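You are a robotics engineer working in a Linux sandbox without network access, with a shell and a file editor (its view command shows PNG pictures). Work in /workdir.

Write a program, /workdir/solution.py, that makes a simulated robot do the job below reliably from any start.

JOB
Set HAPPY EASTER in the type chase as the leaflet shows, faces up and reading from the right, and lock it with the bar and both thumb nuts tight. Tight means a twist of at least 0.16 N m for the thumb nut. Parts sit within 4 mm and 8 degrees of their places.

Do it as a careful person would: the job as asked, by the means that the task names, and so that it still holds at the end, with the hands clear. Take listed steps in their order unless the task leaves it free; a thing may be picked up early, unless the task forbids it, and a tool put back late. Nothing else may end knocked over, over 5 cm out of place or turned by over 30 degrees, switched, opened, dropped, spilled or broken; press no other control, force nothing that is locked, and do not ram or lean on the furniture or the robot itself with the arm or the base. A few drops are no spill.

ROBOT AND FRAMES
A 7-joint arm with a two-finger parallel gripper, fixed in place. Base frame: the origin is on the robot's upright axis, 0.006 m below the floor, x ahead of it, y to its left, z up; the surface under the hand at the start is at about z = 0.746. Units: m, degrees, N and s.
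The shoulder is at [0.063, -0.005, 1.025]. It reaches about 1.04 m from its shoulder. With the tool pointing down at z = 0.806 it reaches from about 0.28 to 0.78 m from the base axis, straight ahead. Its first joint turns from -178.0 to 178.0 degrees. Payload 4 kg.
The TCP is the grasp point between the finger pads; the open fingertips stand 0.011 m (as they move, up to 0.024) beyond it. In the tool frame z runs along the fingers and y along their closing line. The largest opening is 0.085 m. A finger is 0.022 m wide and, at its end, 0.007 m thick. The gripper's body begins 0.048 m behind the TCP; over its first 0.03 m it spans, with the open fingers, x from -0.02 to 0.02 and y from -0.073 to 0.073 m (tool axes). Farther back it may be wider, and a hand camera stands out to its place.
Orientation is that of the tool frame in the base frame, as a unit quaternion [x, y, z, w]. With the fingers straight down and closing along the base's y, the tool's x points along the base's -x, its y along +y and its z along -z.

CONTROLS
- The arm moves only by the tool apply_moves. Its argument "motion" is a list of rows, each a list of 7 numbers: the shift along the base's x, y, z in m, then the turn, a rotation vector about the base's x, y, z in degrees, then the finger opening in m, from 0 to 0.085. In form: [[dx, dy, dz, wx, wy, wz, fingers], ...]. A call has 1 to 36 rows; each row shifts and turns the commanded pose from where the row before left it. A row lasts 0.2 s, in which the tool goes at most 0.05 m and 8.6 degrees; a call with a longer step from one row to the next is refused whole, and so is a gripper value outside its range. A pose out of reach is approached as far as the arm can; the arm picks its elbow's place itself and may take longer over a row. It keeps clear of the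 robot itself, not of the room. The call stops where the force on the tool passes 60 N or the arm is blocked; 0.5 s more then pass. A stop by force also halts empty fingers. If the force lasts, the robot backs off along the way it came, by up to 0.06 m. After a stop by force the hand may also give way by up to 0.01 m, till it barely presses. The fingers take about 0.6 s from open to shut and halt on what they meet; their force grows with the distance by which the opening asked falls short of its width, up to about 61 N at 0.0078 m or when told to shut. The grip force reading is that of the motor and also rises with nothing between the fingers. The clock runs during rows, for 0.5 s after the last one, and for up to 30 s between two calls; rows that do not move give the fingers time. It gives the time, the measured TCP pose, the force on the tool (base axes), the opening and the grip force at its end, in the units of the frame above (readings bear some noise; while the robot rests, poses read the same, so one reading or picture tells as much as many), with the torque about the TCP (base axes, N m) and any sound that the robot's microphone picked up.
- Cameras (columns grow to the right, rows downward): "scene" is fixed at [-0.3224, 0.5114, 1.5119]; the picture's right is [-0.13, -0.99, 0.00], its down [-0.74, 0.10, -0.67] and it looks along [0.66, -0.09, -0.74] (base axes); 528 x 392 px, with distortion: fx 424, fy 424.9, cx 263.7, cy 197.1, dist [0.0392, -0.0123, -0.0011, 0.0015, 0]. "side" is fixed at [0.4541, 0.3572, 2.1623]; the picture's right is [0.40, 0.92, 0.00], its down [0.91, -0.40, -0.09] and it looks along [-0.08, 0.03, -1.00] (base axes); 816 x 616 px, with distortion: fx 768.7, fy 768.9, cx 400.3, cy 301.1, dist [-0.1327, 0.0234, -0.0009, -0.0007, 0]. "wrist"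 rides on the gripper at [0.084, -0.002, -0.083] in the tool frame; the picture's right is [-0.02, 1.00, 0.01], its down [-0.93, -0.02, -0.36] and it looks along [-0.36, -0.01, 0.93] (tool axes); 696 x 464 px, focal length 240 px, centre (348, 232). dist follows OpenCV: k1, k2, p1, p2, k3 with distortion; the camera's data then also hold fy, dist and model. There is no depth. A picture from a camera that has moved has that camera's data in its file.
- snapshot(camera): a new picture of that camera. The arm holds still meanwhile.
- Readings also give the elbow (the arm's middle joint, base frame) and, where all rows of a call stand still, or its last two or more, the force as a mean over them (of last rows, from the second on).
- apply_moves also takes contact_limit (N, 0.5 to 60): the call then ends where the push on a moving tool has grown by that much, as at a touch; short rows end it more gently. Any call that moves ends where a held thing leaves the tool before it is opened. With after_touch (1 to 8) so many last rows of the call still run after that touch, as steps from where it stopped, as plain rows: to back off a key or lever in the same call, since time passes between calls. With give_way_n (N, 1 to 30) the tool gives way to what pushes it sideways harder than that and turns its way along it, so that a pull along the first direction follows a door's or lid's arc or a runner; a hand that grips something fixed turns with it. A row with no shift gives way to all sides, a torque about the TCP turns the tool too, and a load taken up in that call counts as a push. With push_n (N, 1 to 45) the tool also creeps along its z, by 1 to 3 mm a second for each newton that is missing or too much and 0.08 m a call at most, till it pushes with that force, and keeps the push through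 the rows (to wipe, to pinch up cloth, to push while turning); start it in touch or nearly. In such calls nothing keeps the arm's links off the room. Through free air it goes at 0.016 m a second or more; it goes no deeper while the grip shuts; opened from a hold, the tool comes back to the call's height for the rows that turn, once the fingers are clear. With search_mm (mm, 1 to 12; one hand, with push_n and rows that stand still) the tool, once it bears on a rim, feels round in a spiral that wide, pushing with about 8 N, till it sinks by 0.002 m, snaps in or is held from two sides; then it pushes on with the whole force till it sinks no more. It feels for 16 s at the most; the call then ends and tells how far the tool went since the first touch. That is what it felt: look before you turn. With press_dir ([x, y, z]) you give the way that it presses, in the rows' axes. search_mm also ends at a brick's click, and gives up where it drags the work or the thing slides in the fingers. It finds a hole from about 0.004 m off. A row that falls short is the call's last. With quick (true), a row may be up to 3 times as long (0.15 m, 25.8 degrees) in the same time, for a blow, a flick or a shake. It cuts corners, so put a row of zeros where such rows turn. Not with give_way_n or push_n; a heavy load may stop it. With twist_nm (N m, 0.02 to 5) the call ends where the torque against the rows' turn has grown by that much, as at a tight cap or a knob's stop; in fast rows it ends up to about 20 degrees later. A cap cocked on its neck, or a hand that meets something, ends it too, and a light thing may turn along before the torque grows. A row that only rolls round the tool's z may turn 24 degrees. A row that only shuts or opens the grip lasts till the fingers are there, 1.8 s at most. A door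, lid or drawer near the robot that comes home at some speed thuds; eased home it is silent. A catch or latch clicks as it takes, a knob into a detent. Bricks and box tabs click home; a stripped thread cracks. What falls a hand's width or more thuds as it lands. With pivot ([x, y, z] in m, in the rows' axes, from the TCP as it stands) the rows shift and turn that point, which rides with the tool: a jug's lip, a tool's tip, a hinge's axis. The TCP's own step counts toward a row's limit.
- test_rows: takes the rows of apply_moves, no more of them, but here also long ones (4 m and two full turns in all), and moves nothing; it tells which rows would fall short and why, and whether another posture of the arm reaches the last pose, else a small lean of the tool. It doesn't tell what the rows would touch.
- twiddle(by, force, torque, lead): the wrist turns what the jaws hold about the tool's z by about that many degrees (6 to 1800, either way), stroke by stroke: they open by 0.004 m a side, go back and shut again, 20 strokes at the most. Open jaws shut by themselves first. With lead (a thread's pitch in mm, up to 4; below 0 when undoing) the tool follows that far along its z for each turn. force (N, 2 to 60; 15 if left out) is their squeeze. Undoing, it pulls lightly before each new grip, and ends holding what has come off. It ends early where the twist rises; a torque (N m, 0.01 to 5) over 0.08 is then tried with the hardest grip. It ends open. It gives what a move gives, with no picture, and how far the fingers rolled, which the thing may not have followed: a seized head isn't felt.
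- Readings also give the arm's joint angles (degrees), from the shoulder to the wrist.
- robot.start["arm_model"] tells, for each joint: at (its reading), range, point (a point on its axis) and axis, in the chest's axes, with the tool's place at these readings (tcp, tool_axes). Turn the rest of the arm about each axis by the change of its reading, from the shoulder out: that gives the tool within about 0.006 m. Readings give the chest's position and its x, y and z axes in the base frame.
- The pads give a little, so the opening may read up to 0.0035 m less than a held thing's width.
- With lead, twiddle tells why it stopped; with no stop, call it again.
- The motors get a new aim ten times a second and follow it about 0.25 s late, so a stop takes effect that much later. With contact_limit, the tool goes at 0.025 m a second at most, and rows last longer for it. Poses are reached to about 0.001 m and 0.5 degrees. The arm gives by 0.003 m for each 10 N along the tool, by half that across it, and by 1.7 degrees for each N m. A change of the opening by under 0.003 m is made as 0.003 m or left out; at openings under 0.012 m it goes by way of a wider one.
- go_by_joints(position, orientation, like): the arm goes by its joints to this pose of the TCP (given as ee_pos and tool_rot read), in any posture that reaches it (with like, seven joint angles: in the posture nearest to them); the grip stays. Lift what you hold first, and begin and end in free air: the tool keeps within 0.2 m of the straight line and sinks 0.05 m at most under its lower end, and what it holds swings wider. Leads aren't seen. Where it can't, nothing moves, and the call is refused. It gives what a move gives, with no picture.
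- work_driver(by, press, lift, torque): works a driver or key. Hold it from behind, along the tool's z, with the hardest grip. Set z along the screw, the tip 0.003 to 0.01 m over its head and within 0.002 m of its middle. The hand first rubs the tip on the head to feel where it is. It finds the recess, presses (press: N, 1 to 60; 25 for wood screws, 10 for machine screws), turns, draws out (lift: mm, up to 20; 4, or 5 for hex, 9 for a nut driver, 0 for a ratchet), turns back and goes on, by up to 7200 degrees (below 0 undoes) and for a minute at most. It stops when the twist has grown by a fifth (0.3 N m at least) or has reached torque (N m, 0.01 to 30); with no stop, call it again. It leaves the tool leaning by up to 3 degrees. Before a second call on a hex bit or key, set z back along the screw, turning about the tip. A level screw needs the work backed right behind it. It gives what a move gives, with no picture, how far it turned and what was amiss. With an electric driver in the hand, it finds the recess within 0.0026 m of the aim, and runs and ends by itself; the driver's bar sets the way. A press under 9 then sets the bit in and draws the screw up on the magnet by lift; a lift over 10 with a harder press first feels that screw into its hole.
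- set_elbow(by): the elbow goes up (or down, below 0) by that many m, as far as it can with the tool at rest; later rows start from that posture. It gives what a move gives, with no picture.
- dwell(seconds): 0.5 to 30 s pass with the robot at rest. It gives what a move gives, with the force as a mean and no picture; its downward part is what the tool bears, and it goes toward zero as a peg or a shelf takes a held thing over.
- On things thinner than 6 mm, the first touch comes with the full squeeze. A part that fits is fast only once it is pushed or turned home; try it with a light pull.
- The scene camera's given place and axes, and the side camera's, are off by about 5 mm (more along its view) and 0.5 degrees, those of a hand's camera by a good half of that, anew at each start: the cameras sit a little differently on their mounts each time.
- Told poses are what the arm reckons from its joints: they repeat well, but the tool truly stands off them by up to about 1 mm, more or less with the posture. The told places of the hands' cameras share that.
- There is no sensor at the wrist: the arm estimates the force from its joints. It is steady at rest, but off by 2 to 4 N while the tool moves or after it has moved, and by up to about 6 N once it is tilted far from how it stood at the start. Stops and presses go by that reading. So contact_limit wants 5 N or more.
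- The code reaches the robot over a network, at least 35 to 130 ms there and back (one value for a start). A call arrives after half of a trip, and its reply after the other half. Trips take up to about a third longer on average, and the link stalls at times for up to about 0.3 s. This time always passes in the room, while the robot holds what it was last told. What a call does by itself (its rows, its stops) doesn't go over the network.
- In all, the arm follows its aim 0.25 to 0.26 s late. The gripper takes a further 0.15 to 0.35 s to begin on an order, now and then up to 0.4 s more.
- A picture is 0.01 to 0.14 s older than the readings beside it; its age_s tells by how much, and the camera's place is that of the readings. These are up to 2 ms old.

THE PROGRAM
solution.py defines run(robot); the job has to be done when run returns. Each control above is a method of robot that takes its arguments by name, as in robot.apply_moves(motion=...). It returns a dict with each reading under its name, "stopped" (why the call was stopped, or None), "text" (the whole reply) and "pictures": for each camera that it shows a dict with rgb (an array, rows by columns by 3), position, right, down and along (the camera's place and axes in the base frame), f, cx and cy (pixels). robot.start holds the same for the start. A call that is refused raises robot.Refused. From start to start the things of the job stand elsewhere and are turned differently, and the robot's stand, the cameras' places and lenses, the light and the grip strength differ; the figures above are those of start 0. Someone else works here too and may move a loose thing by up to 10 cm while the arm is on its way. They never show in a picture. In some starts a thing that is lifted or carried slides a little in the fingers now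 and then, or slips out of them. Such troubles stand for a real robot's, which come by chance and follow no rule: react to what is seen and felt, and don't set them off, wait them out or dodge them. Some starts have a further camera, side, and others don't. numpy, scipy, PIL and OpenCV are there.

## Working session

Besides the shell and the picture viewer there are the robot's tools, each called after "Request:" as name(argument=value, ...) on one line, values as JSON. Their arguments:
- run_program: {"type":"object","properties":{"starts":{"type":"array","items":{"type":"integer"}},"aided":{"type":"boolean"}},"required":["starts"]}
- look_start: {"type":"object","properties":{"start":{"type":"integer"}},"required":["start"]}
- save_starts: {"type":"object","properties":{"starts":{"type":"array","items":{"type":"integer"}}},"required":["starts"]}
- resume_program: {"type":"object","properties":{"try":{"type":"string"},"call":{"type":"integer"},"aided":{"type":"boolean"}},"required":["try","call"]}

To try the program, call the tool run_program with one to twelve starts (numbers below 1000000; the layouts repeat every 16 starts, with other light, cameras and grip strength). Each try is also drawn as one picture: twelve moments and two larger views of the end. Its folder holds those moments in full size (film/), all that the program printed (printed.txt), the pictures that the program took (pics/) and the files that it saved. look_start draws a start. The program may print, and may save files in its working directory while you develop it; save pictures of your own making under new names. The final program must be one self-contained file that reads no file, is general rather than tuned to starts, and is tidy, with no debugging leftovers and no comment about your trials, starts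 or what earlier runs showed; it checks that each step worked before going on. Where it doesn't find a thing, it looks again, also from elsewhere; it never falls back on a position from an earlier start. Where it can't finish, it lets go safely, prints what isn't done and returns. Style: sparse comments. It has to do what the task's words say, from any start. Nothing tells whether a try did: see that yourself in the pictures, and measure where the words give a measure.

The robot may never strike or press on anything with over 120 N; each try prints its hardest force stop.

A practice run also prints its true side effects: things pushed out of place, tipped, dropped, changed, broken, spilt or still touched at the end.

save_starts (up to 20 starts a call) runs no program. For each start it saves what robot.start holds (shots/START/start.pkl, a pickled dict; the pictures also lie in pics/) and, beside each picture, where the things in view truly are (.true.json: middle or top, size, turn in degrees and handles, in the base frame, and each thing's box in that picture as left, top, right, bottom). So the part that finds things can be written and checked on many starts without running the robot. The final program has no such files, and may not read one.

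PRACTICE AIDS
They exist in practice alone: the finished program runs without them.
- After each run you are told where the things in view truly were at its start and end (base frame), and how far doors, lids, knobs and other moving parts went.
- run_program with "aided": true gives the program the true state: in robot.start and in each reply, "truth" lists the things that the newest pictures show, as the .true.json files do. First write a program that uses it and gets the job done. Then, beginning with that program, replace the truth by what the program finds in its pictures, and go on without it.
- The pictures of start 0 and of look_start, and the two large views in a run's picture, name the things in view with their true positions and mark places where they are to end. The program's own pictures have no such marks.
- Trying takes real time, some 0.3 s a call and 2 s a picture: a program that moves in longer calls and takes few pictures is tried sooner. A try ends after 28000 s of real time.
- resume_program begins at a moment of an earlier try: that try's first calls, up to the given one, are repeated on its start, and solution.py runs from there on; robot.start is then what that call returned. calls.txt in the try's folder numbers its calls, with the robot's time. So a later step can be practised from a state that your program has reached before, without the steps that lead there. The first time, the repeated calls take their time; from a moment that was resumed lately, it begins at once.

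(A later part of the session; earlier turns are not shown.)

```bash
cd /workdir && cat src/70_find.py src/85_plan.py
```

```text
# ---------------------------------------------------------------- finding parts in pictures

SURE, LIKELY = 0.74, 0.58  # how well a shape matches the pictures


def peaks(image, radius, least):
    """Cells of the local maxima, highest first."""
    rows, columns = np.nonzero((image >= cv2.dilate(image, np.ones((2 * radius + 1,) * 2))) & (image > least))
    return np.c_[columns, rows][np.argsort(-image[rows, columns])]


def pattern_poses(image, pattern, z, count):
    """Where on a map a pattern of weights, given in mm, fits best."""
    cells = np.moveaxis(np.meshgrid(around(130, CELL / MM), around(130, CELL / MM)), 0, 2)
    best, turns = np.zeros((2, *image.shape), np.float32)
    for yaw in range(0, 180, 4):
        inside, outside = pattern(*np.moveaxis(abs(cells @ turn(Z, yaw)[:2, :2]), 2, 0))
        score = cv2.filter2D(image, -1, inside / inside.sum() - outside / outside.sum())
        turns[score > best] = yaw
        best = np.maximum(best, score)
    return [shift(point_of(cell, z)) @ turn(Z, pick(turns, cell)) for cell in peaks(best, 6, 0.01)[:count]]


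def views_on(point, views, count):
    seeing = [view for view in views if view.sees(point + corners(span(*[(-12, 12)] * 3))).all()]
    return sorted(seeing, key=lambda view: np.linalg.norm(view.eye - point))[:count]


def front_label(chase):
    return apply(chase.pose, lattice(around(25, 2), [-42], [WALL_TOP]) * MM * chase.scale)


def find_chase(views, table):
    def end_walls(x, y):
        return (abs(x - 68) < 7) & (y > 12) & (y < 36), (y < 36) & (x > 82) & (x < 106) | (y < 28) & (x < 56)

    colours = mosaic(views, table + 0.01)
    dark_strips = cv2.morphologyEx(np.log(colours[..., 1] + 30), cv2.MORPH_BLACKHAT, disc(6)) * (range_from(ROOT) < 0.85)
    for pose in pattern_poses(np.minimum(dark_strips, 0.4), end_walls, table + PLATE * MM, 12):
        near = views_on(origin(pose), views, 8)
        chase = Part("chase", pose, 1.0).fitted(near, [4, 4, 10, 0, 0, 3, 5], (6, 5, 4, 3, 2, 2))
        if chase.share > 0.52 and len(near) > 1:
            redness = tones(colours)[..., 1]
            return max(chase, chase.turned(180), key=lambda way: pick(redness, cell_of(front_label(way))).sum())
    return None


def find_bar(views, table, scale, area):
    def pattern(x, y):
        return (x < 108 * scale) & (y < 9), (x < 128 * scale) & (y < 30) & ((y > 18) | (x > 117 * scale))

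    colours, bars = mosaic(views, table + 0.016), []
    red_strips = cv2.morphologyEx(np.log((colours[..., 0] + 20) / (colours[..., 1] + 20)), cv2.MORPH_TOPHAT, disc(10))
    for pose in pattern_poses(np.minimum(red_strips, 0.15), pattern, table + 4 * MM, 5):
        near = views_on(origin(pose), views, 8)
        offsets = lattice(around(10, 2.5), around(8, 2), range(-6, 22, 3)) * MM @ pose[:3, :3].T
        if near and pick(area, cell_of(origin(pose))) and all(bar.share < 0.88 for bar in bars):
            guesses = [Part("bar", pose @ turn(way), scale).slid(near, offsets) for way in lattice((0, 25, -25), (0, 4, -4), around(3, 1.5))]
            bar = best_of(guess.fitted(near, [4, 4, 4, 8, 4, 2], (6, 5, 4, 3, 2, 1.5)) for guess in best_of(guesses, 5))[0]
            bar.share = (bar.share + max(bar.fitted([view], [0.1, 0.1, 0, 0, 0, 0], (1.5,)).share for view in near)) / 2
            bars.append(bar)
    return next((bar for bar in best_of(bars) if bar.share > SURE), None)


def standing_out(colours, reach):
    """How much each place differs from every line through it."""
    layers, low, high = tones(100 * np.log(colours + 40)), -np.inf, np.inf
    for end in np.int32(np.round(circle(reach)[:12])):
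        line = cv2.line(0 * disc(reach), reach - end, reach + end, 1)
        low = np.maximum(low, cv2.morphologyEx(layers, cv2.MORPH_OPEN, line | line[::-1, ::-1]))
        high = np.minimum(high, cv2.morphologyEx(layers, cv2.MORPH_CLOSE, line | line[::-1, ::-1]))
    return np.sqrt(np.linalg.norm(high - low, axis=2))


def small_things(views, levels):
    """A map of small things with their tops at some heights, in plain surroundings."""
    odd = np.max([standing_out(colours, 4) + 0.6 * standing_out(colours, 12) for colours in (mosaic(views, z) for z in levels)], 0)
    return cv2.GaussianBlur(odd, (0, 0), 3) - cv2.medianBlur(np.uint8(np.minimum(20 * odd, 255)), 61) / np.float32(8)


def strays(views, chase, heights, mat):
    """A map of the colours in and round the chase that nothing on a map of heights accounts for."""
    colours = mosaic(views, origin(chase.pose)[2] + 0.016)
    near = (cv2.erode(mat | footprints([chase], 14), disc(6)) > 0) & footprints([chase], 35) & colours.any(2)
    shades, usual = tones(100 * np.log(colours + 20)), np.zeros(colours.shape, np.float32)
    for z in np.unique(heights[near]):
        usual[heights == z] = np.median(shades[near & (heights == z)], 0)
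    beyond = shades - np.clip(shades, cv2.erode(usual, disc(3)), cv2.dilate(usual, disc(3)))
    odd = np.minimum(np.linalg.norm(beyond * [0.4, 1, 1], axis=2), 25) * ~stamp(~near, front_label(chase), True, 3)
    return cv2.GaussianBlur(cv2.morphologyEx(odd, cv2.MORPH_OPEN, disc(2)), (0, 0), 3)


@functools.lru_cache(None)
def face_templates():
    """Every face at every ten degrees in 1 mm pixels: its name, its pattern and its extent."""
    names, patterns, masks = list(itertools.product(FACES, range(0, 360, 10))), [], []
    for kind, yaw in names:
        def drawn(loops):
            canvas = np.zeros((31 * 8, 31 * 8), np.float32)
            cv2.fillPoly(canvas, [np.int32(loop @ turn(Z, -yaw)[:2, :2] * 8 + 124) for loop in loops], 1)
            return cv2.GaussianBlur(cv2.resize(canvas, (31, 31), interpolation=cv2.INTER_AREA), (0, 0), 0.6).ravel()

        dark, mask = drawn(face_loops(kind)), drawn([rectangle(WIDTHS[kind] / 2, DEPTH / 2)]) > 0.5
        patterns.append(unit((dark[mask].mean() - dark) * mask))
        masks.append(mask)
    return names, np.float32(patterns).T, np.float32(masks).T


def face_guesses(middle, normal, view, scale):
    """Blocks whose face may be the one that looks along a normal near a point."""
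    names, patterns, masks = face_templates()
    plane, steps = shift(middle + normal * 11 * MM) @ turning(Z, normal), np.array([0.96, 1.04, 1.12]) * scale * MM
    patches = [cv2.resize(view.rectified(view.rgb, plane, 2 * 55, step / 2), (55, 55), interpolation=cv2.INTER_AREA) for step in steps]
    patches = np.log(np.float32(patches)[..., 0] + 20)
    windows = np.lib.stride_tricks.sliding_window_view(patches - patches.mean(), (1, 31, 31)).reshape(-1, 31 * 31)
    spread = windows ** 2 @ masks - (windows @ masks) ** 2 / masks.sum(0)
    scores = windows @ patterns / np.sqrt(np.maximum(spread, 0) + 2)
    best = scores.max(0).reshape(len(FACES), -1)
    best = (best * (best >= np.roll(best, 1, 1)) * (best >= np.roll(best, -1, 1))).ravel()
    for i in np.argsort(-best)[:8]:
        zoom, row, column = np.unravel_index(scores[:, i].argmax(), (len(steps), 25, 25))
        pose = plane @ shift(vector(column - 12, row - 12, 0) * steps[zoom] - TYPE_HIGH * MM * scale * Z) @ turn(Z, names[i][1])
        guess = Part(names[i][0], pose, scale)
        guess.share = best[i]
        yield guess, view


def face_likeness(block, view):
    """The part of the block's pattern of dark and light that the picture's colours bear out."""
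    plane = block.pose @ scaled(block.scale) @ shift(0, 0, TYPE_HIGH * MM)
    eye = apply(inverse(plane), view.eye)
    relief = eye[:2] / max(eye[2], 0.02) * (TYPE_HIGH - SHOULDER)
    dark, extent = np.zeros((2, 360, 360), np.float32)
    for depth in np.linspace(0, 1, 6):
        cv2.fillPoly(dark, [np.int32((loop + relief * depth) * 10 + 180) for loop in face_loops(block.kind)], 1)
    cv2.fillPoly(extent, [np.int32((rectangle(WIDTHS[block.kind] / 2 - 0.5, 11.3) + relief) * 10 + 180)], 1)
    dark, extent = (cv2.resize(a, (120, 120), interpolation=cv2.INTER_AREA) for a in (dark, extent))
    inside = (extent > 0.5) & (view.rectified(view.free, plane, 120, 0.3 * MM) > 0)
    if inside.sum() < 1500:
        return 0.0
    wanted = cv2.GaussianBlur(dark, (0, 0), 0.6 * np.linalg.norm(eye) / view.f / (0.3 * MM))[inside]
    colours = view.rectified(view.rgb, plane, 120, 0.3 * MM)[inside] + 10.0
    terms = np.c_[np.log(colours), colours / 100, np.ones(len(wanted))]
    left = wanted - terms @ np.linalg.lstsq(terms, wanted, rcond=None)[0]
    return (1 - left.var() / wanted.var()) * (np.cov(wanted, colours[:, 0])[0, 1] < 0)


def turned_round(block, view):
    """For a face that is nearly the same upside down: 0 if it stands as supposed, 1 if the other way round."""
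    face = block.shape[1]
    place = block.pose @ scaled(block.scale) @ shift(0, 0, face.high)
    rim, out = np.pad([face.rim, face.along[:, ::-1] * [1, -1]], ((0, 0), (0, 0), (0, 1)))
    pixels = view.project(apply(place, rim))
    normals = view.project(apply(place, rim + out * MM)) - pixels
    offsets, strengths = nearest_edges(view.rgb, pixels, unit(normals), np.ones(len(rim), bool), 3)
    other = [cv2.pointPolygonTest(np.float32(-face_loops(block.kind)[0]), point / MM, True) for point in face.rim]
    terms = np.c_[other, out[:, :2], np.cross(rim, out)[:, 2], dot(rim, out), np.ones(len(rim))] * strengths[:, None]
    return np.linalg.lstsq(terms, offsets * strengths / np.linalg.norm(normals, axis=1), rcond=None)[0][0]


def facing(views, point, normal):
    """The views that see a face well, the best first."""
    scores = [(dot(unit(view.eye - point), normal), np.linalg.norm(view.eye - point), view) for view in views]
    return [view for square, _, view in sorted(scores, key=lambda s: -s[0] ** 3 / s[1]) if square > 0.52]


def settled(part, views, others):
    """The part fitted once more, as lying level if it nearly does."""
    if swing(part.pose, part.levelled().pose) > 5:
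        return part
    return part.levelled().fitted(views, [1, 1, 1, 0, 0, 2], (3, 2, 1.5), others)


def judged(guess, lean, views, others):
    """A block fitted from a guess, and rated by its edges and its face; spare ones may be of another size."""
    spread = [2, 2, 2, lean, lean, 6, 5 * (guess.kind not in NEEDED)]
    block = settled(guess.fitted(views, spread, (5, 4, 3, 2, 1.5), others), views, others)
    likeness = [face_likeness(block, view) for view in facing(views, block.centre, block.pose[:3, 2])[:2]]
    block.share = (block.share + 2 * np.mean(likeness or [0])) / 3
    return block


def read_block(middle, normals, views, scale, others):
    """Matches for a block near a point, with its face along one of some normals."""
    guesses = [guess for normal in normals for view in facing(views, middle, normal)[:1]
               for guess in face_guesses(middle, normal, view, scale)]
    for guess, view in sorted(guesses, key=lambda g: -g[0].share)[:6 + len(normals) // 3]:
        sight = unit(apply(guess.pose, guess.size * Z) - view.eye)
        yield judged(guess.slid(views, np.outer(around(14, 1) * MM, sight)), 4 if len(normals) == 1 else 12, views, others)


def inked_side(body, views):
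    """The side of a plain block that does not look like wood, if one is in sight."""
    seen = []
    for side, half in zip(body.sides(), np.tile(body.size / 2, 2)):
        for view in facing(views, body.centre, 1.5 * side)[:1]:
            patch = view.rectified(view.rgb, shift(body.centre + side * half) @ turning(Z, side), 12, 0.8 * MM)
            seen.append((np.percentile(np.log(patch + 8.0) @ [1.25, 0, -1], 30), side))
    seen.sort(key=lambda entry: entry[0])
    return seen[0][1] if len(seen) > 1 and seen[0][0] < seen[1][0] - 0.3 else None


def search_body(middle, bodies, spread, views, others):
    """The best match near a point among some plain bodies, each turned in its own way."""
    offsets = lattice(around(10, 2), around(10, 2), around(7.5, 2.5)) * MM
    small = [view.halved for view in views]
    guesses = [body.at(shift(middle - body.centre) @ body.pose).slid(small, offsets) for body in bodies]
    return best_of([guess.fitted(views, spread, (6, 5, 4, 3, 2, 1.5), others) for guess in best_of(guesses, 6)])[0]


def read_nut(middle, views, scale, others):
    ways = [turn(X, 0), turn(X, 180), *(turn(Z, yaw) @ turn(X, tilt) for yaw in range(0, 360, 15) for tilt in (70, 90))]
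    nut = search_body(middle, [Part("nut", way, scale) for way in ways], [2, 2, 2, 8, 8, 8], views, others)
    return settled(nut, views, others)


def read_plain_block(middle, views, scale, others, tilts=(0,)):
    """The best match for a block whose face is not in sight."""
    sizes = np.array([(DEPTH, SHOULDER, 18), (SHOULDER, 18, DEPTH), (18, DEPTH, TYPE_HIGH)]) / SIZES["block"] * scale
    bodies = [Part("block", way @ turn(X, tilt), size) for size in sizes for way in turn(Z, range(0, 180, 10)) for tilt in tilts]
    slack = 6 * (len(tilts) > 1)
    return settled(search_body(middle, bodies, [2, 2, 2, slack, slack, 6, 6, 6, 6], views, others), views, others)


def found_again(part, views, spread, others, axes=np.eye(4)):
    """The part fitted anew, or None if the pictures don't show it there."""
    seen = part.fitted(views, spread, (6, 4, 3, 2, 1.5), others, axes)
    if part.size[0] > 0.1:
        along = seen.slid(views, np.outer(around(110, 1) * MM, seen.pose[:3, 0]))
        seen = best_of([seen, along.fitted(views, spread, (3, 2, 1.5), others, axes)])[0]
    showing = facing(views, seen.centre, seen.pose[:3, 2]) if part.kind in FACES else []
    likeness = max([face_likeness(seen, view) for view in showing] or [1])
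    return seen if seen.share > 0.42 and likeness > 0.4 else None


def seen_in_hand(part, view):
    """Where a held part is now: about where it was, unless it has clearly slid between the pads."""
    sight, closing = unit(part.centre - view.eye), view.hand[:3, 1]
    across = unit(np.cross(closing, sight))
    offsets = lattice(around(12, 0.5), around(6, 3)) * MM @ [across, sight]
    guesses = [part.at(about(part.centre, turn(closing, angle)) @ part.pose).slid([view], offsets) for angle in around(40, 4)]
    still, *others = (guess.fitted([view], [1, 0.4, 0.4, 0.2, 2, 0.6], (4, 3, 2, 1.5), axes=view.hand)
                      for guess in [part, *best_of(guesses, 4)])
    slid = best_of(others)[0]
    change = abs(dot(slid.centre - still.centre, across)) / MM + swing(slid.pose, still.pose) / 6 + distance(slid.pose, still.pose) / (8 * MM)
    return slid if change > 1.7 and slid.share > still.share + 0.1 else still


# ---------------------------------------------------------------- choosing grips: hand poses in a part's frame

Grip = collections.namedtuple("Grip", "cost pose width room")
SQUEEZE = 9 * MM


def fingertips_at(frames, width):
    return frames @ DOWN @ shift(0, 0, -fingertip(width))


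def lean(poses):
    return angle_between(poses[..., :3, 2], -Z)


def all_grips(part):
    """Ways to hold a part, in groups that share a width, rated by how much of the pads bears on it and where."""
    body, sides = part.box.copy(), [*turn(Z, range(0, 360, 90)), *turn(X, (90, -90))]
    if part.kind == "nut":
        body[0, 2], sides = NUT_NECK * MM * part.scale, turn(Z, bearing(part.pose[2]) + np.arange(0, 360, 45))
    pad = lattice(around(10, 2), [0], np.arange(1, 24, 2)) * MM
    angle, u, v = lattice(np.arange(-180, 180, 7.5), around(0.75, 0.25), around(0.8, 0.2)).T
    for side in sides:
        size = np.ptp(body, axis=0) if part.kind == "nut" else abs(np.ptp(body, axis=0) @ side[:3, :3])
        if size[1] > 0.06:
            continue
        tips = shift(u * size[0] / 2, 0, v * size[2] / 2) @ turn(Y, angle)
        poses = fingertips_at(shift(body.mean(0)) @ side @ tips, size[1])
        near = lean(part.pose @ poses) < 64
        points = apply(tips[near], pad)
        bears = np.all(abs(points) < size / [7 if part.kind == "nut" else 2, 2, 2], 2)
        area = bears.sum(1) + 0.01
        off_centre = np.linalg.norm(np.sum(points * bears[..., None], 1), axis=1) / area
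        costs = 8 * np.log(100 / area) + 0.3 * off_centre / MM
        yield [Grip(cost, pose, size[1], 0) for cost, pose in zip(costs[area > 9], poses[near][area > 9])]


def pinches(part):
    """Grips from straight above across the part's edges, for when its faces are out of reach."""
    offsets = lattice(around(12, 3), [0], range(-7, 10, 2)) * MM
    for way in turn(Z, range(0, 360, 10)):
        width = np.ptp(apply(part.pose, part.rim()) @ way[:3, 1])
        if width < 0.06:
            poses = inverse(part.pose) @ fingertips_at(shift(part.centre) @ way @ shift(offsets), width)
            yield [Grip((3 * abs(x) + 10 * z + 5 * width) / MM, pose, width, 0) for (x, _, z), pose in zip(offsets, poses)]


def usable(poses, heights, opening):
    fit = reachable(poses) & reachable(raised(poses, 0.035))
    fit[fit] = clearance(heights, poses[fit], hand_points(opening)) > 1.5 * MM
    return fit


def grips_at(pose, grips, heights, stance=None):
    """Those of some equally wide grips that have room at a part's pose, the handiest first."""
    if not grips:
        return []
    hands = pose @ np.array([grip.pose for grip in grips])
    costs = lean(hands) / 5 + 40 * abs(hands[:, 2, 1]) + 150 * np.maximum(posture(hands)[0] - 0.68, 0)
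    if stance is not None:
        costs += 0.2 * effort(stance, to_stance(hands))
    shut, narrow, wide = (usable(hands, heights, grips[0].width + room * MM) for room in (0, 7, 14))
    found = [grip._replace(cost=grip.cost + costs[i] + 5 * (not wide[i]), room=(14 if wide[i] else 7) * MM)
             for i, grip in enumerate(grips) if shut[i] and narrow[i]]
    return sorted(found, key=lambda grip: grip.cost)


def block_grips(block):
    """From front and back, above the bar, with the pads clear of the neighbour on the right."""
    return [Grip(abs(tilt) * 2 + back, fingertips_at(
        shift(block.size[0] / 2 - PAD - (1.5 + back + abs(tilt) / 8) * MM, 0, (BAR_TOP * block.scale + 2.5 + abs(tilt) / 10) * MM)
        @ turn(Y, tilt) @ turn(Z, side), block.size[1]), block.size[1], 0) for tilt, back, side in lattice((0, 8, -8), (0, 3), (0, 180))]


def stroke_for(nut, heights):
    """The grip on a seated nut from which the hand can turn it farthest clockwise, and how far that is."""
    options = []
    for tilt in (0, 6, -6, 12, -12):
        yaws = bearing(nut.centre - ROOT) - bearing(nut.pose[:3, 0]) - around(156, 12)
        grips = fingertips_at(shift(0, 0, (NUT_NECK * nut.scale + 0.5) * MM) @ turn(Z, yaws) @ turn(Y, tilt), nut.size[1])
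        runs = ndimage.find_objects(ndimage.label(usable(nut.pose @ grips, heights, nut.size[1] + SQUEEZE))[0])
        options += [(12 * (run.stop - run.start - 1), abs(tilt), grips[run.start]) for run, in runs]
    sweep, _, pose = max(options or [(0, 0, None)], key=lambda option: option[0] / (3 + option[1]))
    if sweep < 36:
        raise NoRoom("there is no room to turn the nut")
    return Grip(0, pose, nut.size[1], SQUEEZE), sweep


def seating_grips(part, heights):
    """Grips with which a part can be put where it is."""
    if part.kind == "nut":
        return [stroke_for(part, heights)[0]]
    grips = block_grips(part) if part.kind in FACES else [grip for grips in all_grips(part) for grip in grips if abs(grip.pose[1, 1]) > 0.9]
    grips = grips_at(part.pose, grips, heights)[:400]
    if not grips:
        raise NoRoom("there is no room to put it in")
    return grips


def same_ways(kind):
    """The turns that leave a part looking the same."""
    return range(0, 360, 15) if kind == "nut" else (0, 180) if kind in ("bar", "H", "daisy") else (0,)


def plan_rest(part, grips, onward, heights, places, rooms):
    """One of some grips and a hand pose that sets the part on the mat, as far upright as one move gets it."""
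    tipping = fingertips_at(shift(part.box.mean(0)) @ turn(Z, np.repeat(range(0, 360, 90), 2)) @ turn(Y, [32, -32] * 4), 0.024)
    spots = (shift(places)[:, None] @ turn(Z, range(0, 360, 20))).reshape(-1, 4, 4)
    crowding = np.repeat(0.3 / rooms + 20 * abs(np.linalg.norm(places[:, :2] - ROOT[:2], axis=1) - 0.5), 18)

    @functools.lru_cache(None)
    def resting(*up):
        rest = turning(np.array(up), Z) @ shift(-part.box.mean(0))
        rest = raised(rest, -apply(rest, part.rim())[:, 2].min())
        later = np.array([grip.pose for grip in onward[:4]]) if up[2] > 0.5 and onward else tipping
        stuck = ~usable((spots[:, None] @ rest @ later).reshape(-1, 4, 4), heights, 0.04).reshape(len(spots), -1).any(1)
        return rest, crowding + 25 * stuck + 45 * (1 - up[2])

    options = []
    for grip, quarter, short in itertools.product(grips, range(0, 360, 90), (0, 9, -9, 18, -18)):
        axis = grip.pose[:3, 1] * [1, 1, 0] if part.kind == "nut" else np.round(grip.pose[:3, 1])
        rest, costs = resting(*np.round(apply(turn(unit(axis), quarter), X if axis[2] else Z), 4))
        release = rest @ about(part.box.mean(0), turn(axis, short))
        release = raised(release, 0.5 * MM - apply(release, part.rim())[:, 2].min()) @ grip.pose
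        if lean(release) < 64 and apply(release, hand_points(0.032))[:, 2].min() > 1.5 * MM:
            options.append((costs + grip.cost + lean(release) / 5 + abs(short) / 2 + 1e4 * ~reachable(spots @ release), grip, release))
    costs = np.reshape([option[0] for option in options], (-1, len(spots)))
    for option, spot in zip(*np.unravel_index(np.argsort(costs, axis=None)[:4000], costs.shape)):
        _, grip, release = options[option]
        hand = spots[spot:spot + 1] @ release
        load = apply(inverse(grip.pose), surface(part.box, 6 * MM))
        if usable(hand, heights, grip.width + 14 * MM)[0] and clearance(heights, hand, load)[0] > -6 * MM:
            return grip, hand[0]
    raise NoRoom("there is no way to take it and set it down")
```

```bash
cd /workdir && cat src/80_look.py
```

```text
# ---------------------------------------------------------------- looking

SIGHT_LINES = np.array([Z] + [apply(turn(Z, side) @ turn(Y, slant), Z) for slant in (18, 36, 52) for side in range(0, 360, 40)])
SLANTS = angle_between(SIGHT_LINES, Z)
WORK_AREA = 0.58  # the hand stays this near the chase, since plain walls don't show on the map
CLEAR = 0.038  # over the table: above any part that lies on a board


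class Scout:
    """Moves the hand's camera about and keeps track of where things are.

    Loose parts have their poses in the base frame, seated ones in the chase's and the held one in the tool's.
    """

    def __init__(self, arm, azimuth):
        self.arm, self.azimuth = arm, azimuth
        self.terrain = self.chase = self.held = self.lost_at = None
        self.loose, self.stock, self.seated, self.views = [], [], [], []

    def in_hand(self):
        return [self.held.at(self.arm.pose @ self.held.pose)] if self.held else []

    def placed(self, seat):
        return seat.at(self.chase.pose @ seat.pose)

    def parts(self):
        return self.loose + [self.placed(seat) for seat in self.seated]

    def counts(self):
        sure = [part for part in self.loose if part.share > SURE]
        return collections.Counter(part.kind for part in sure + self.seated + self.in_hand())

    def missing(self):
        return NEEDED - self.counts()

    def doubtful(self):
        """Loose parts that match poorly, or whose kind turns up too often."""
        surplus = self.counts() - EXPECTED
        return [part for part in self.loose if part.share <= SURE or surplus[part.kind]]

    def unread(self):
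        return [part for part in self.doubtful() if part.kind == "block" or part.kind in FACES and part.tilt > 5]

    def on_chase(self):
        return [part for part in self.loose if pick(footprints([self.chase], 4), cell_of(part.centre))]

    def airspace(self):
        heights = self.terrain.heights([self.chase, *self.parts()])
        return np.maximum(cv2.dilate(heights, disc(3)) + 4 * MM, self.terrain.table + CLEAR)

    def hand_and_load(self):
        extra = apply(self.held.pose, surface(self.held.box, 6 * MM)) if self.held else hand_points(self.arm.opening)[::3]
        return np.vstack([hand_points(self.arm.width), extra])

    def above(self, pose, least=0.0):
        """A hand pose raised till the hand and its load are clear of the parts."""
        return raised(pose, max(self.terrain.table + CLEAR + 2 * MM - apply(pose, self.hand_and_load())[:, 2].min(), least))

    def way_to(self, stance):
        """A route for the hand; the berth round tall things narrows if it begins or ends within it."""
        heights, points = self.airspace(), self.hand_and_load()
        low, ends = np.minimum(heights, self.terrain.table + TALL + 4 * MM), raised(from_stance([self.arm.stance, stance]), 0.03)
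        for _ in range(6):
            if clearance(heights, ends, points).min() < 0:
                heights = np.maximum(cv2.erode(heights, disc(1)), low)
        return route(self.arm.stance, stance, heights, points)

    def travel(self, pose):
        if self.arm.cramped or self.arm.joints[5] < 0:
            self.go_home()
        self.arm.mind_elbow()
        self.arm.go(self.way_to(to_stance(pose)), rest=2)

    def go_home(self):
        """Rise high over the table and take up the usual posture there."""
        arm, home = self.arm, np.array([self.azimuth, 0.4, ROOT[2] + 0.12, 0, 3, 0])
        for _ in range(4):
            with contextlib.suppress(Mishap):
                if self.chase:
                    arm.go(self.way_to(np.r_[home[:3], arm.stance[3] - arm.joints[6], home[4:]]))
                else:
                    arm.glide(raised(arm.aim, home[2] - arm.stance[2]), 0.04)
                break
        if self.chase and arm.stance[2] < ROOT[2]:
            raise NoRoom("the hand can't get up into free air")
        arm.square_up(home)

    def overview(self, offset=0):
        """Pictures from two arcs high over the table."""
        arm, views = self.arm, []
        sweep = np.linspace(self.azimuth - 60 - offset, min(self.azimuth + 60 + offset, LEFTMOST), 11)
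        arm.opening = OPEN
        self.go_home()
        for stance in ([(a, 0.35, ROOT[2] + 0.12, 0, 3, 0) for a in sweep]
                       + [(a, 0.5, ROOT[2] + 0.085, 0, 19, 0) for a in sweep[::-1]]):
            with contextlib.suppress(Mishap):
                arm.sweep(stance)
                views.append(arm.look())
        return views

    def look_at(self, target, line_cost, reach=0.14, width=0.03, twists=around(150, 30), leans=(0, 18, 34)):
        """A picture of a point from the handiest place; line_cost rates each of the SIGHT_LINES."""
        arm = self.arm
        twist, lean, line, far = lattice(twists, leans, np.arange(len(SIGHT_LINES)), (1, 1.25, 1.6, 2.1, 2.8)).T
        sight = SIGHT_LINES[np.int32(line)]
        poses = from_stance(vector(bearing(target - ROOT), 0, 0, twist, lean, 0))
        poses[:, :3, 3] = target + sight * (reach * far)[:, None] - poses[:, :3, :3] @ origin(arm.mount)
        room = cv2.distanceTransform(np.pad(arm.sample.free, 1), cv2.DIST_L2, 3)
        room = pick(room, arm.sample.project(apply(inverse(poses @ arm.mount), target), np.eye(4)))
        cost = line_cost[np.int32(line)] + effort(arm.stance, to_stance(poses)) + 35 * far + abs(lean) / 10
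        fit = reachable(poses) & (room > arm.sample.f * width / (reach * far)) & np.isfinite(cost)
        fit &= abs(wrap(to_stance(poses)[:, 0] - self.azimuth)) < 80
        if not self.held:
            arm.opening = OPEN
        heights, points = cv2.dilate(self.airspace(), disc(4)) + 2 * MM, self.hand_and_load()
        for i in sorted(np.flatnonzero(fit), key=cost.__getitem__):
            beam = target + np.outer(np.linspace(0.04, reach * far[i], 20), sight[i])
            if (clearance(heights, poses[i:i + 1], points)[0] > 0
                    and np.all(beam[:, 2] > self.terrain.table + pick(self.terrain.rise, cell_of(beam)) - 0.02)):
                self.travel(poses[i])
                self.views.append(arm.look())
                return self.views[-1]
        raise Mishap("there is no place to look from")

    def look_around(self, point):
        """Pictures of a point's surroundings from several sides."""
        self.views = []
        for side in turn(Z, bearing(point - ROOT) + np.arange(0, 360, 72))[:, :3, 0]:
            with contextlib.suppress(Mishap):
                self.look_at(point, angle_between(SIGHT_LINES, Z + side / 3), 0.24, 0.09)
        if not self.views:
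            raise Mishap("there is no place to look from")
        return list(self.views)

    def survey(self):
        for offset in (0, 8, -15):
            views = self.overview(offset)
            table, rise = measure_clutter(views)
            self.chase = find_chase(views, table)
            if not self.chase:
                continue
            self.terrain = Terrain(table, np.maximum(rise, 0.28 * (range_from(self.chase.centre) > WORK_AREA)))
            if self.calibrate(views):
                self.take_stock(views, self.chase.centre, 0.8)
                self.terrain.map_ground(mosaic(views, self.terrain.table + 5 * MM), self.chase, self.loose)
                self.stock = list(self.loose)
                return
        raise Mishap("the chase was not found")

    def calibrate(self, views):
        """Find how the camera truly sits on the hand, from pictures of the chase with the hand turned every way."""
        def place(state, view):
            return nudged(chase.pose, state) @ scaled(chase.scale + state[6] / 100), view.told @ nudged(np.eye(4), state[7:])

        chase, self.views = self.chase, []
        for twist, leans in ((0, (0, 15)), (75, (-28, -15)), (150, (0,)), (150, (25, 15)), (0, (-25, -15)),
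                             (-75, (0,)), (-150, (-30, -15)), (-150, (0,))):
            with contextlib.suppress(Mishap):
                self.look_at(origin(chase.pose), abs(SLANTS - 25) / 3, 0.17, 0.045, twist + around(15, 15), leans)
        sightings = [(chase.shape, view, view.free, place) for view in self.views + views_on(chase.centre, views, 12)]
        state, share, _ = fit_edges(sightings, [4, 4, 8, 0.05, 0.05, 1, 2, 3, 3, 5, 0.3, 0.3, 0.3], (14, 10, 8, 6, 4, 3, 2, 2, 1.5))
        if share < 0.6:
            return False
        self.arm.correction = nudged(np.eye(4), state[7:])
        self.chase = Part("chase", nudged(chase.pose, state), float(np.mean(chase.scale)) + state[6] / 100).levelled()
        self.terrain.table = origin(self.chase.pose)[2] - PLATE * MM
        for view in self.views + views:
            view.correct(self.arm.correction)
        return True

    def see_chase(self, views, others=()):
        """Follow the chase; returns how well the pictures show it."""
        seen = found_again(self.chase, views, [3, 3, 0.3, 0, 0, 1], [*self.parts(), *self.in_hand(), *others])
        if seen:
            self.chase = seen.at(raised(seen.pose, 0.3 * (self.terrain.table + PLATE * MM - origin(seen.pose)[2])))
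        return seen.share if seen else 0

    def find_chase_again(self):
        """Look for the chase all round its last place; returns the pictures."""
        last, views = self.chase, self.look_around(self.chase.centre)
        if self.see_chase(views) > 0.65:
            return views
        offsets, small = lattice(around(114, 3), around(114, 3), [0]) * MM, [view.halved for view in views[::2]]
        self.chase = best_of(last.turned(yaw).slid(small, offsets) for yaw in around(45, 3))[0]
        if not self.see_chase(views):
            self.chase = last
            raise Mishap("the chase is out of sight")
        return views

    def in_place(self, seat, views):
        part, others = self.placed(seat), [self.placed(other) for other in self.seated if other is not seat]
        views = views_on(part.centre, views, 3) or views
        near = part.slid(views, lattice(around(3, 0.5), around(1, 0.5), [0]) * MM @ part.pose[:3, :3].T)
        seen = found_again(near, views, [1, 1, 0.5, 2, 2, 2], others)
        return (seen is not None and distance(seen.pose, part.pose) < 2.8 * MM and swing(seen.pose, part.pose) < 5.5
                and abs(seen.outline() - part.outline())[:, 2].max() < 2.5 * MM)

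    def examine_all(self, spots, sure):
        """Examine some spots while parts are missing, the first so many of them thoroughly."""
        for i, spot in enumerate(spots):
            if (EXPECTED if i < sure else NEEDED) - self.counts() and not pick(footprints(self.loose, 3), cell_of(spot)):
                with contextlib.suppress(Mishap):
                    self.examine(spot, i < sure)

    def examine(self, middle, thorough=True):
        """Look closely at a place, and add the part that lies there to the loose ones."""
        part = self.identify(middle, thorough)
        if part is None or any(np.linalg.norm(part.centre - other.centre) < 12 * MM for other in self.parts()):
            return False
        if part.kind == "S" and part.tilt < 5:
            views = [self.look_at(part.centre, 3 * SLANTS, 0.1, 0.02, side * np.arange(20, 160, 20), (-20, 0, 18, 34))
                     for side in (1, -1)]
            if np.mean([turned_round(part.fitted([view], [1, 1, 0, 0, 0, 1]), view) for view in views]) > 0.5:
                part.pose = part.turned(180).pose
        self.loose.append(part)
        self.terrain.account_for(part)
        return True

    def identify(self, middle, thorough):
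        """The best match for what lies at a place; kinds that are accounted for already count a little less."""
        def rating(part):
            return part.share - 0.08 * (part.kind != "block" and not wanted[part.kind])

        found, wanted = [], EXPECTED - self.counts()
        for matches in self.matches(middle, thorough):
            found = sorted([*found, *filter(self.terrain.bears, matches)], key=rating)[-1:]
            if found and rating(found[0]) > SURE:
                break
        return found[0] if found and found[0].share > (LIKELY if thorough else SURE) else None

    def matches(self, middle, thorough):
        """What may lie at a place, in batches that take ever more looking."""
        views = [view for view in views_on(middle, self.views, 3) if np.linalg.norm(view.eye - middle) < 0.19]
        if all(angle_between(view.eye - middle, Z) > 28 for view in views):
            views.append(self.look_at(middle, SLANTS / 2, 0.125))
        if all(angle_between(view.eye - middle, views[-1].eye - middle) < 20 for view in views):
            views.append(self.look_at(middle, 2 * np.maximum(33 - angle_between(SIGHT_LINES, views[-1].eye - middle), 0)))
        known = (views, self.chase.scale, self.parts())
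        yield read_block(middle, [Z], *known)
        yield [read_nut(middle, *known), *read_block(middle, SIGHT_LINES[1:], *known)]
        body = read_plain_block(middle, *known)
        if body.share < LIKELY and not thorough:
            return
        middle = body.centre if body.share > LIKELY else middle
        for side in sorted(body.sides()[[0, 1, 3, 4]], key=lambda side: -dot(side, views[-1].eye - middle)):
            if not facing(views, middle, side * 0.8):
                with contextlib.suppress(Mishap):
                    slant = angle_between(SIGHT_LINES, side)
                    views.append(self.look_at(middle, np.where(slant < 56, slant, np.inf), leans=(-20, 0, 18, 34)))
            yield read_block(middle, [side, unit(side + Z / 2)], *known)
        body = read_plain_block(middle, *known, tilts=around(45, 15))
        sides, face = sorted(body.sides(), key=lambda side: -side[2]), inked_side(body, views)
        yield [read_nut(middle, *known), *read_block(body.centre, sides, *known)]
        if face is None:
            unseen = [side for side in sides if not facing(views, body.centre, side)]
            yield [body.facing_along(sides[-1] if len(unseen) == 1 else sides[0])]
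        elif body.share > LIKELY:
            body = body.facing_along(face)
            yield [judged(Part(kind, body.pose @ way, self.chase.scale), 2, views, self.parts())
                   for kind in FACES for way in turn(Z, range(0, 360, 90))]
            yield [body]

    def take_stock(self, views, centre, reach):
        """Examine what stands out in some pictures round a point."""
        terrain = self.terrain
        in_reach = (range_from(ROOT) > 0.22) & (range_from(ROOT) < 0.93) & (range_from(MAST) > 0.11)
        open_ground = (cv2.medianBlur(np.uint8(terrain.rise > 0), 31) == 0) & in_reach
        interest = np.clip(2.3 * (1 - range_from(centre) / reach), 0, 1) * open_ground
        if self.missing()["bar"] and (bar := find_bar(views, terrain.table, self.chase.scale, interest)):
            self.loose.append(bar)
            terrain.account_for(bar)
        strength = small_things(views, terrain.table + np.array([0.021, 0.029])) * interest
        cells = peaks(strength, 6, 0.7)
        cells = cells[~pick(footprints([self.chase, *self.parts()], 3), cells)]
        clear = min(np.sum(pick(strength, cells) > 1.8), self.missing().total() + 2)
        spots = point_of(cells[:clear + 6], terrain.table + 0.015)
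        spots[:clear] = spots[np.argsort(bearing(spots[:clear] - ROOT))]
        self.examine_all(spots, clear)

    def search(self, views, centre, reach, doubtful=()):
        """Forget the loose parts that are in doubt or no longer where they were, and take stock again."""
        gone = []
        for part in [part for part in self.loose if np.linalg.norm(part.centre - centre) < reach]:
            near, others = views_on(part.centre, views, 4), [other for other in self.parts() if other is not part]
            if part in doubtful or near and part.fitted(near, [1, 1, 1, 1, 1, 2], (3, 2, 1.5), others).share < 0.45:
                self.loose.remove(part)
                gone += [part.centre] * (part.kind != "bar")
        self.take_stock(views, centre, reach)
        self.examine_all(gone, len(gone))

    def search_chase(self):
        """Examine what lies in, on or beside the chase and does not belong there."""
        views, known = self.find_chase_again(), list(self.loose)
        if self.missing()["bar"]:
            self.take_stock(views, self.chase.centre, 0.1)
            return
        heights = self.terrain.heights([self.chase, *self.parts()])
        cells = peaks(strays(views, self.chase, heights, self.terrain.mat), 5, 6)[:4]
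        spots = point_of(cells, pick(cv2.blur(heights, (7, 7)), cells) + 13 * MM)
        on_top = [self.placed(seat).centre + 21 * MM * Z for seat in self.seated if seat.kind in FACES and not self.in_place(seat, views)]
        self.examine_all([*spots[:1], *on_top, *spots[1:]], len(on_top) + 2)
        if not self.missing():
            self.loose = [part for part in self.loose if part.share > SURE or part in known]

    def find(self, kind):
        """What to take next for a kind: whatever fell on the chase, the kind's parts, or else blocks that could not be read.

        Those that have lain unread from the start may be spare ones, so they are taken only when a new search is in vain.
        """
        if self.lost_at is not None:
            point, count, self.lost_at = np.r_[self.lost_at[:2], self.terrain.table + 0.015], len(self.loose), None
            searches = [lambda: self.search(self.look_around(point), point, 0.22), self.search_chase]
            for search in searches[::-1] if pick(footprints([self.chase], 20), cell_of(point)) else searches:
                if len(self.loose) <= count:
                    search()
        for again in (False, True):
            if again:
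                self.views = []
                self.search(self.overview(), self.chase.centre, 0.9, self.doubtful())
            same = [part for part in self.loose if part.kind == kind]
            unread = [part for part in self.unread() if kind in FACES and (again or part.share > SURE and part not in self.stock)]
            found = self.on_chase() or [part for part in same if part.share > SURE] or same * again or unread
            if found:
                return sorted(found, key=lambda part: np.linalg.norm(part.centre - self.chase.centre))
        self.lost_at = self.chase.centre
        raise Mishap("it was not found")
```

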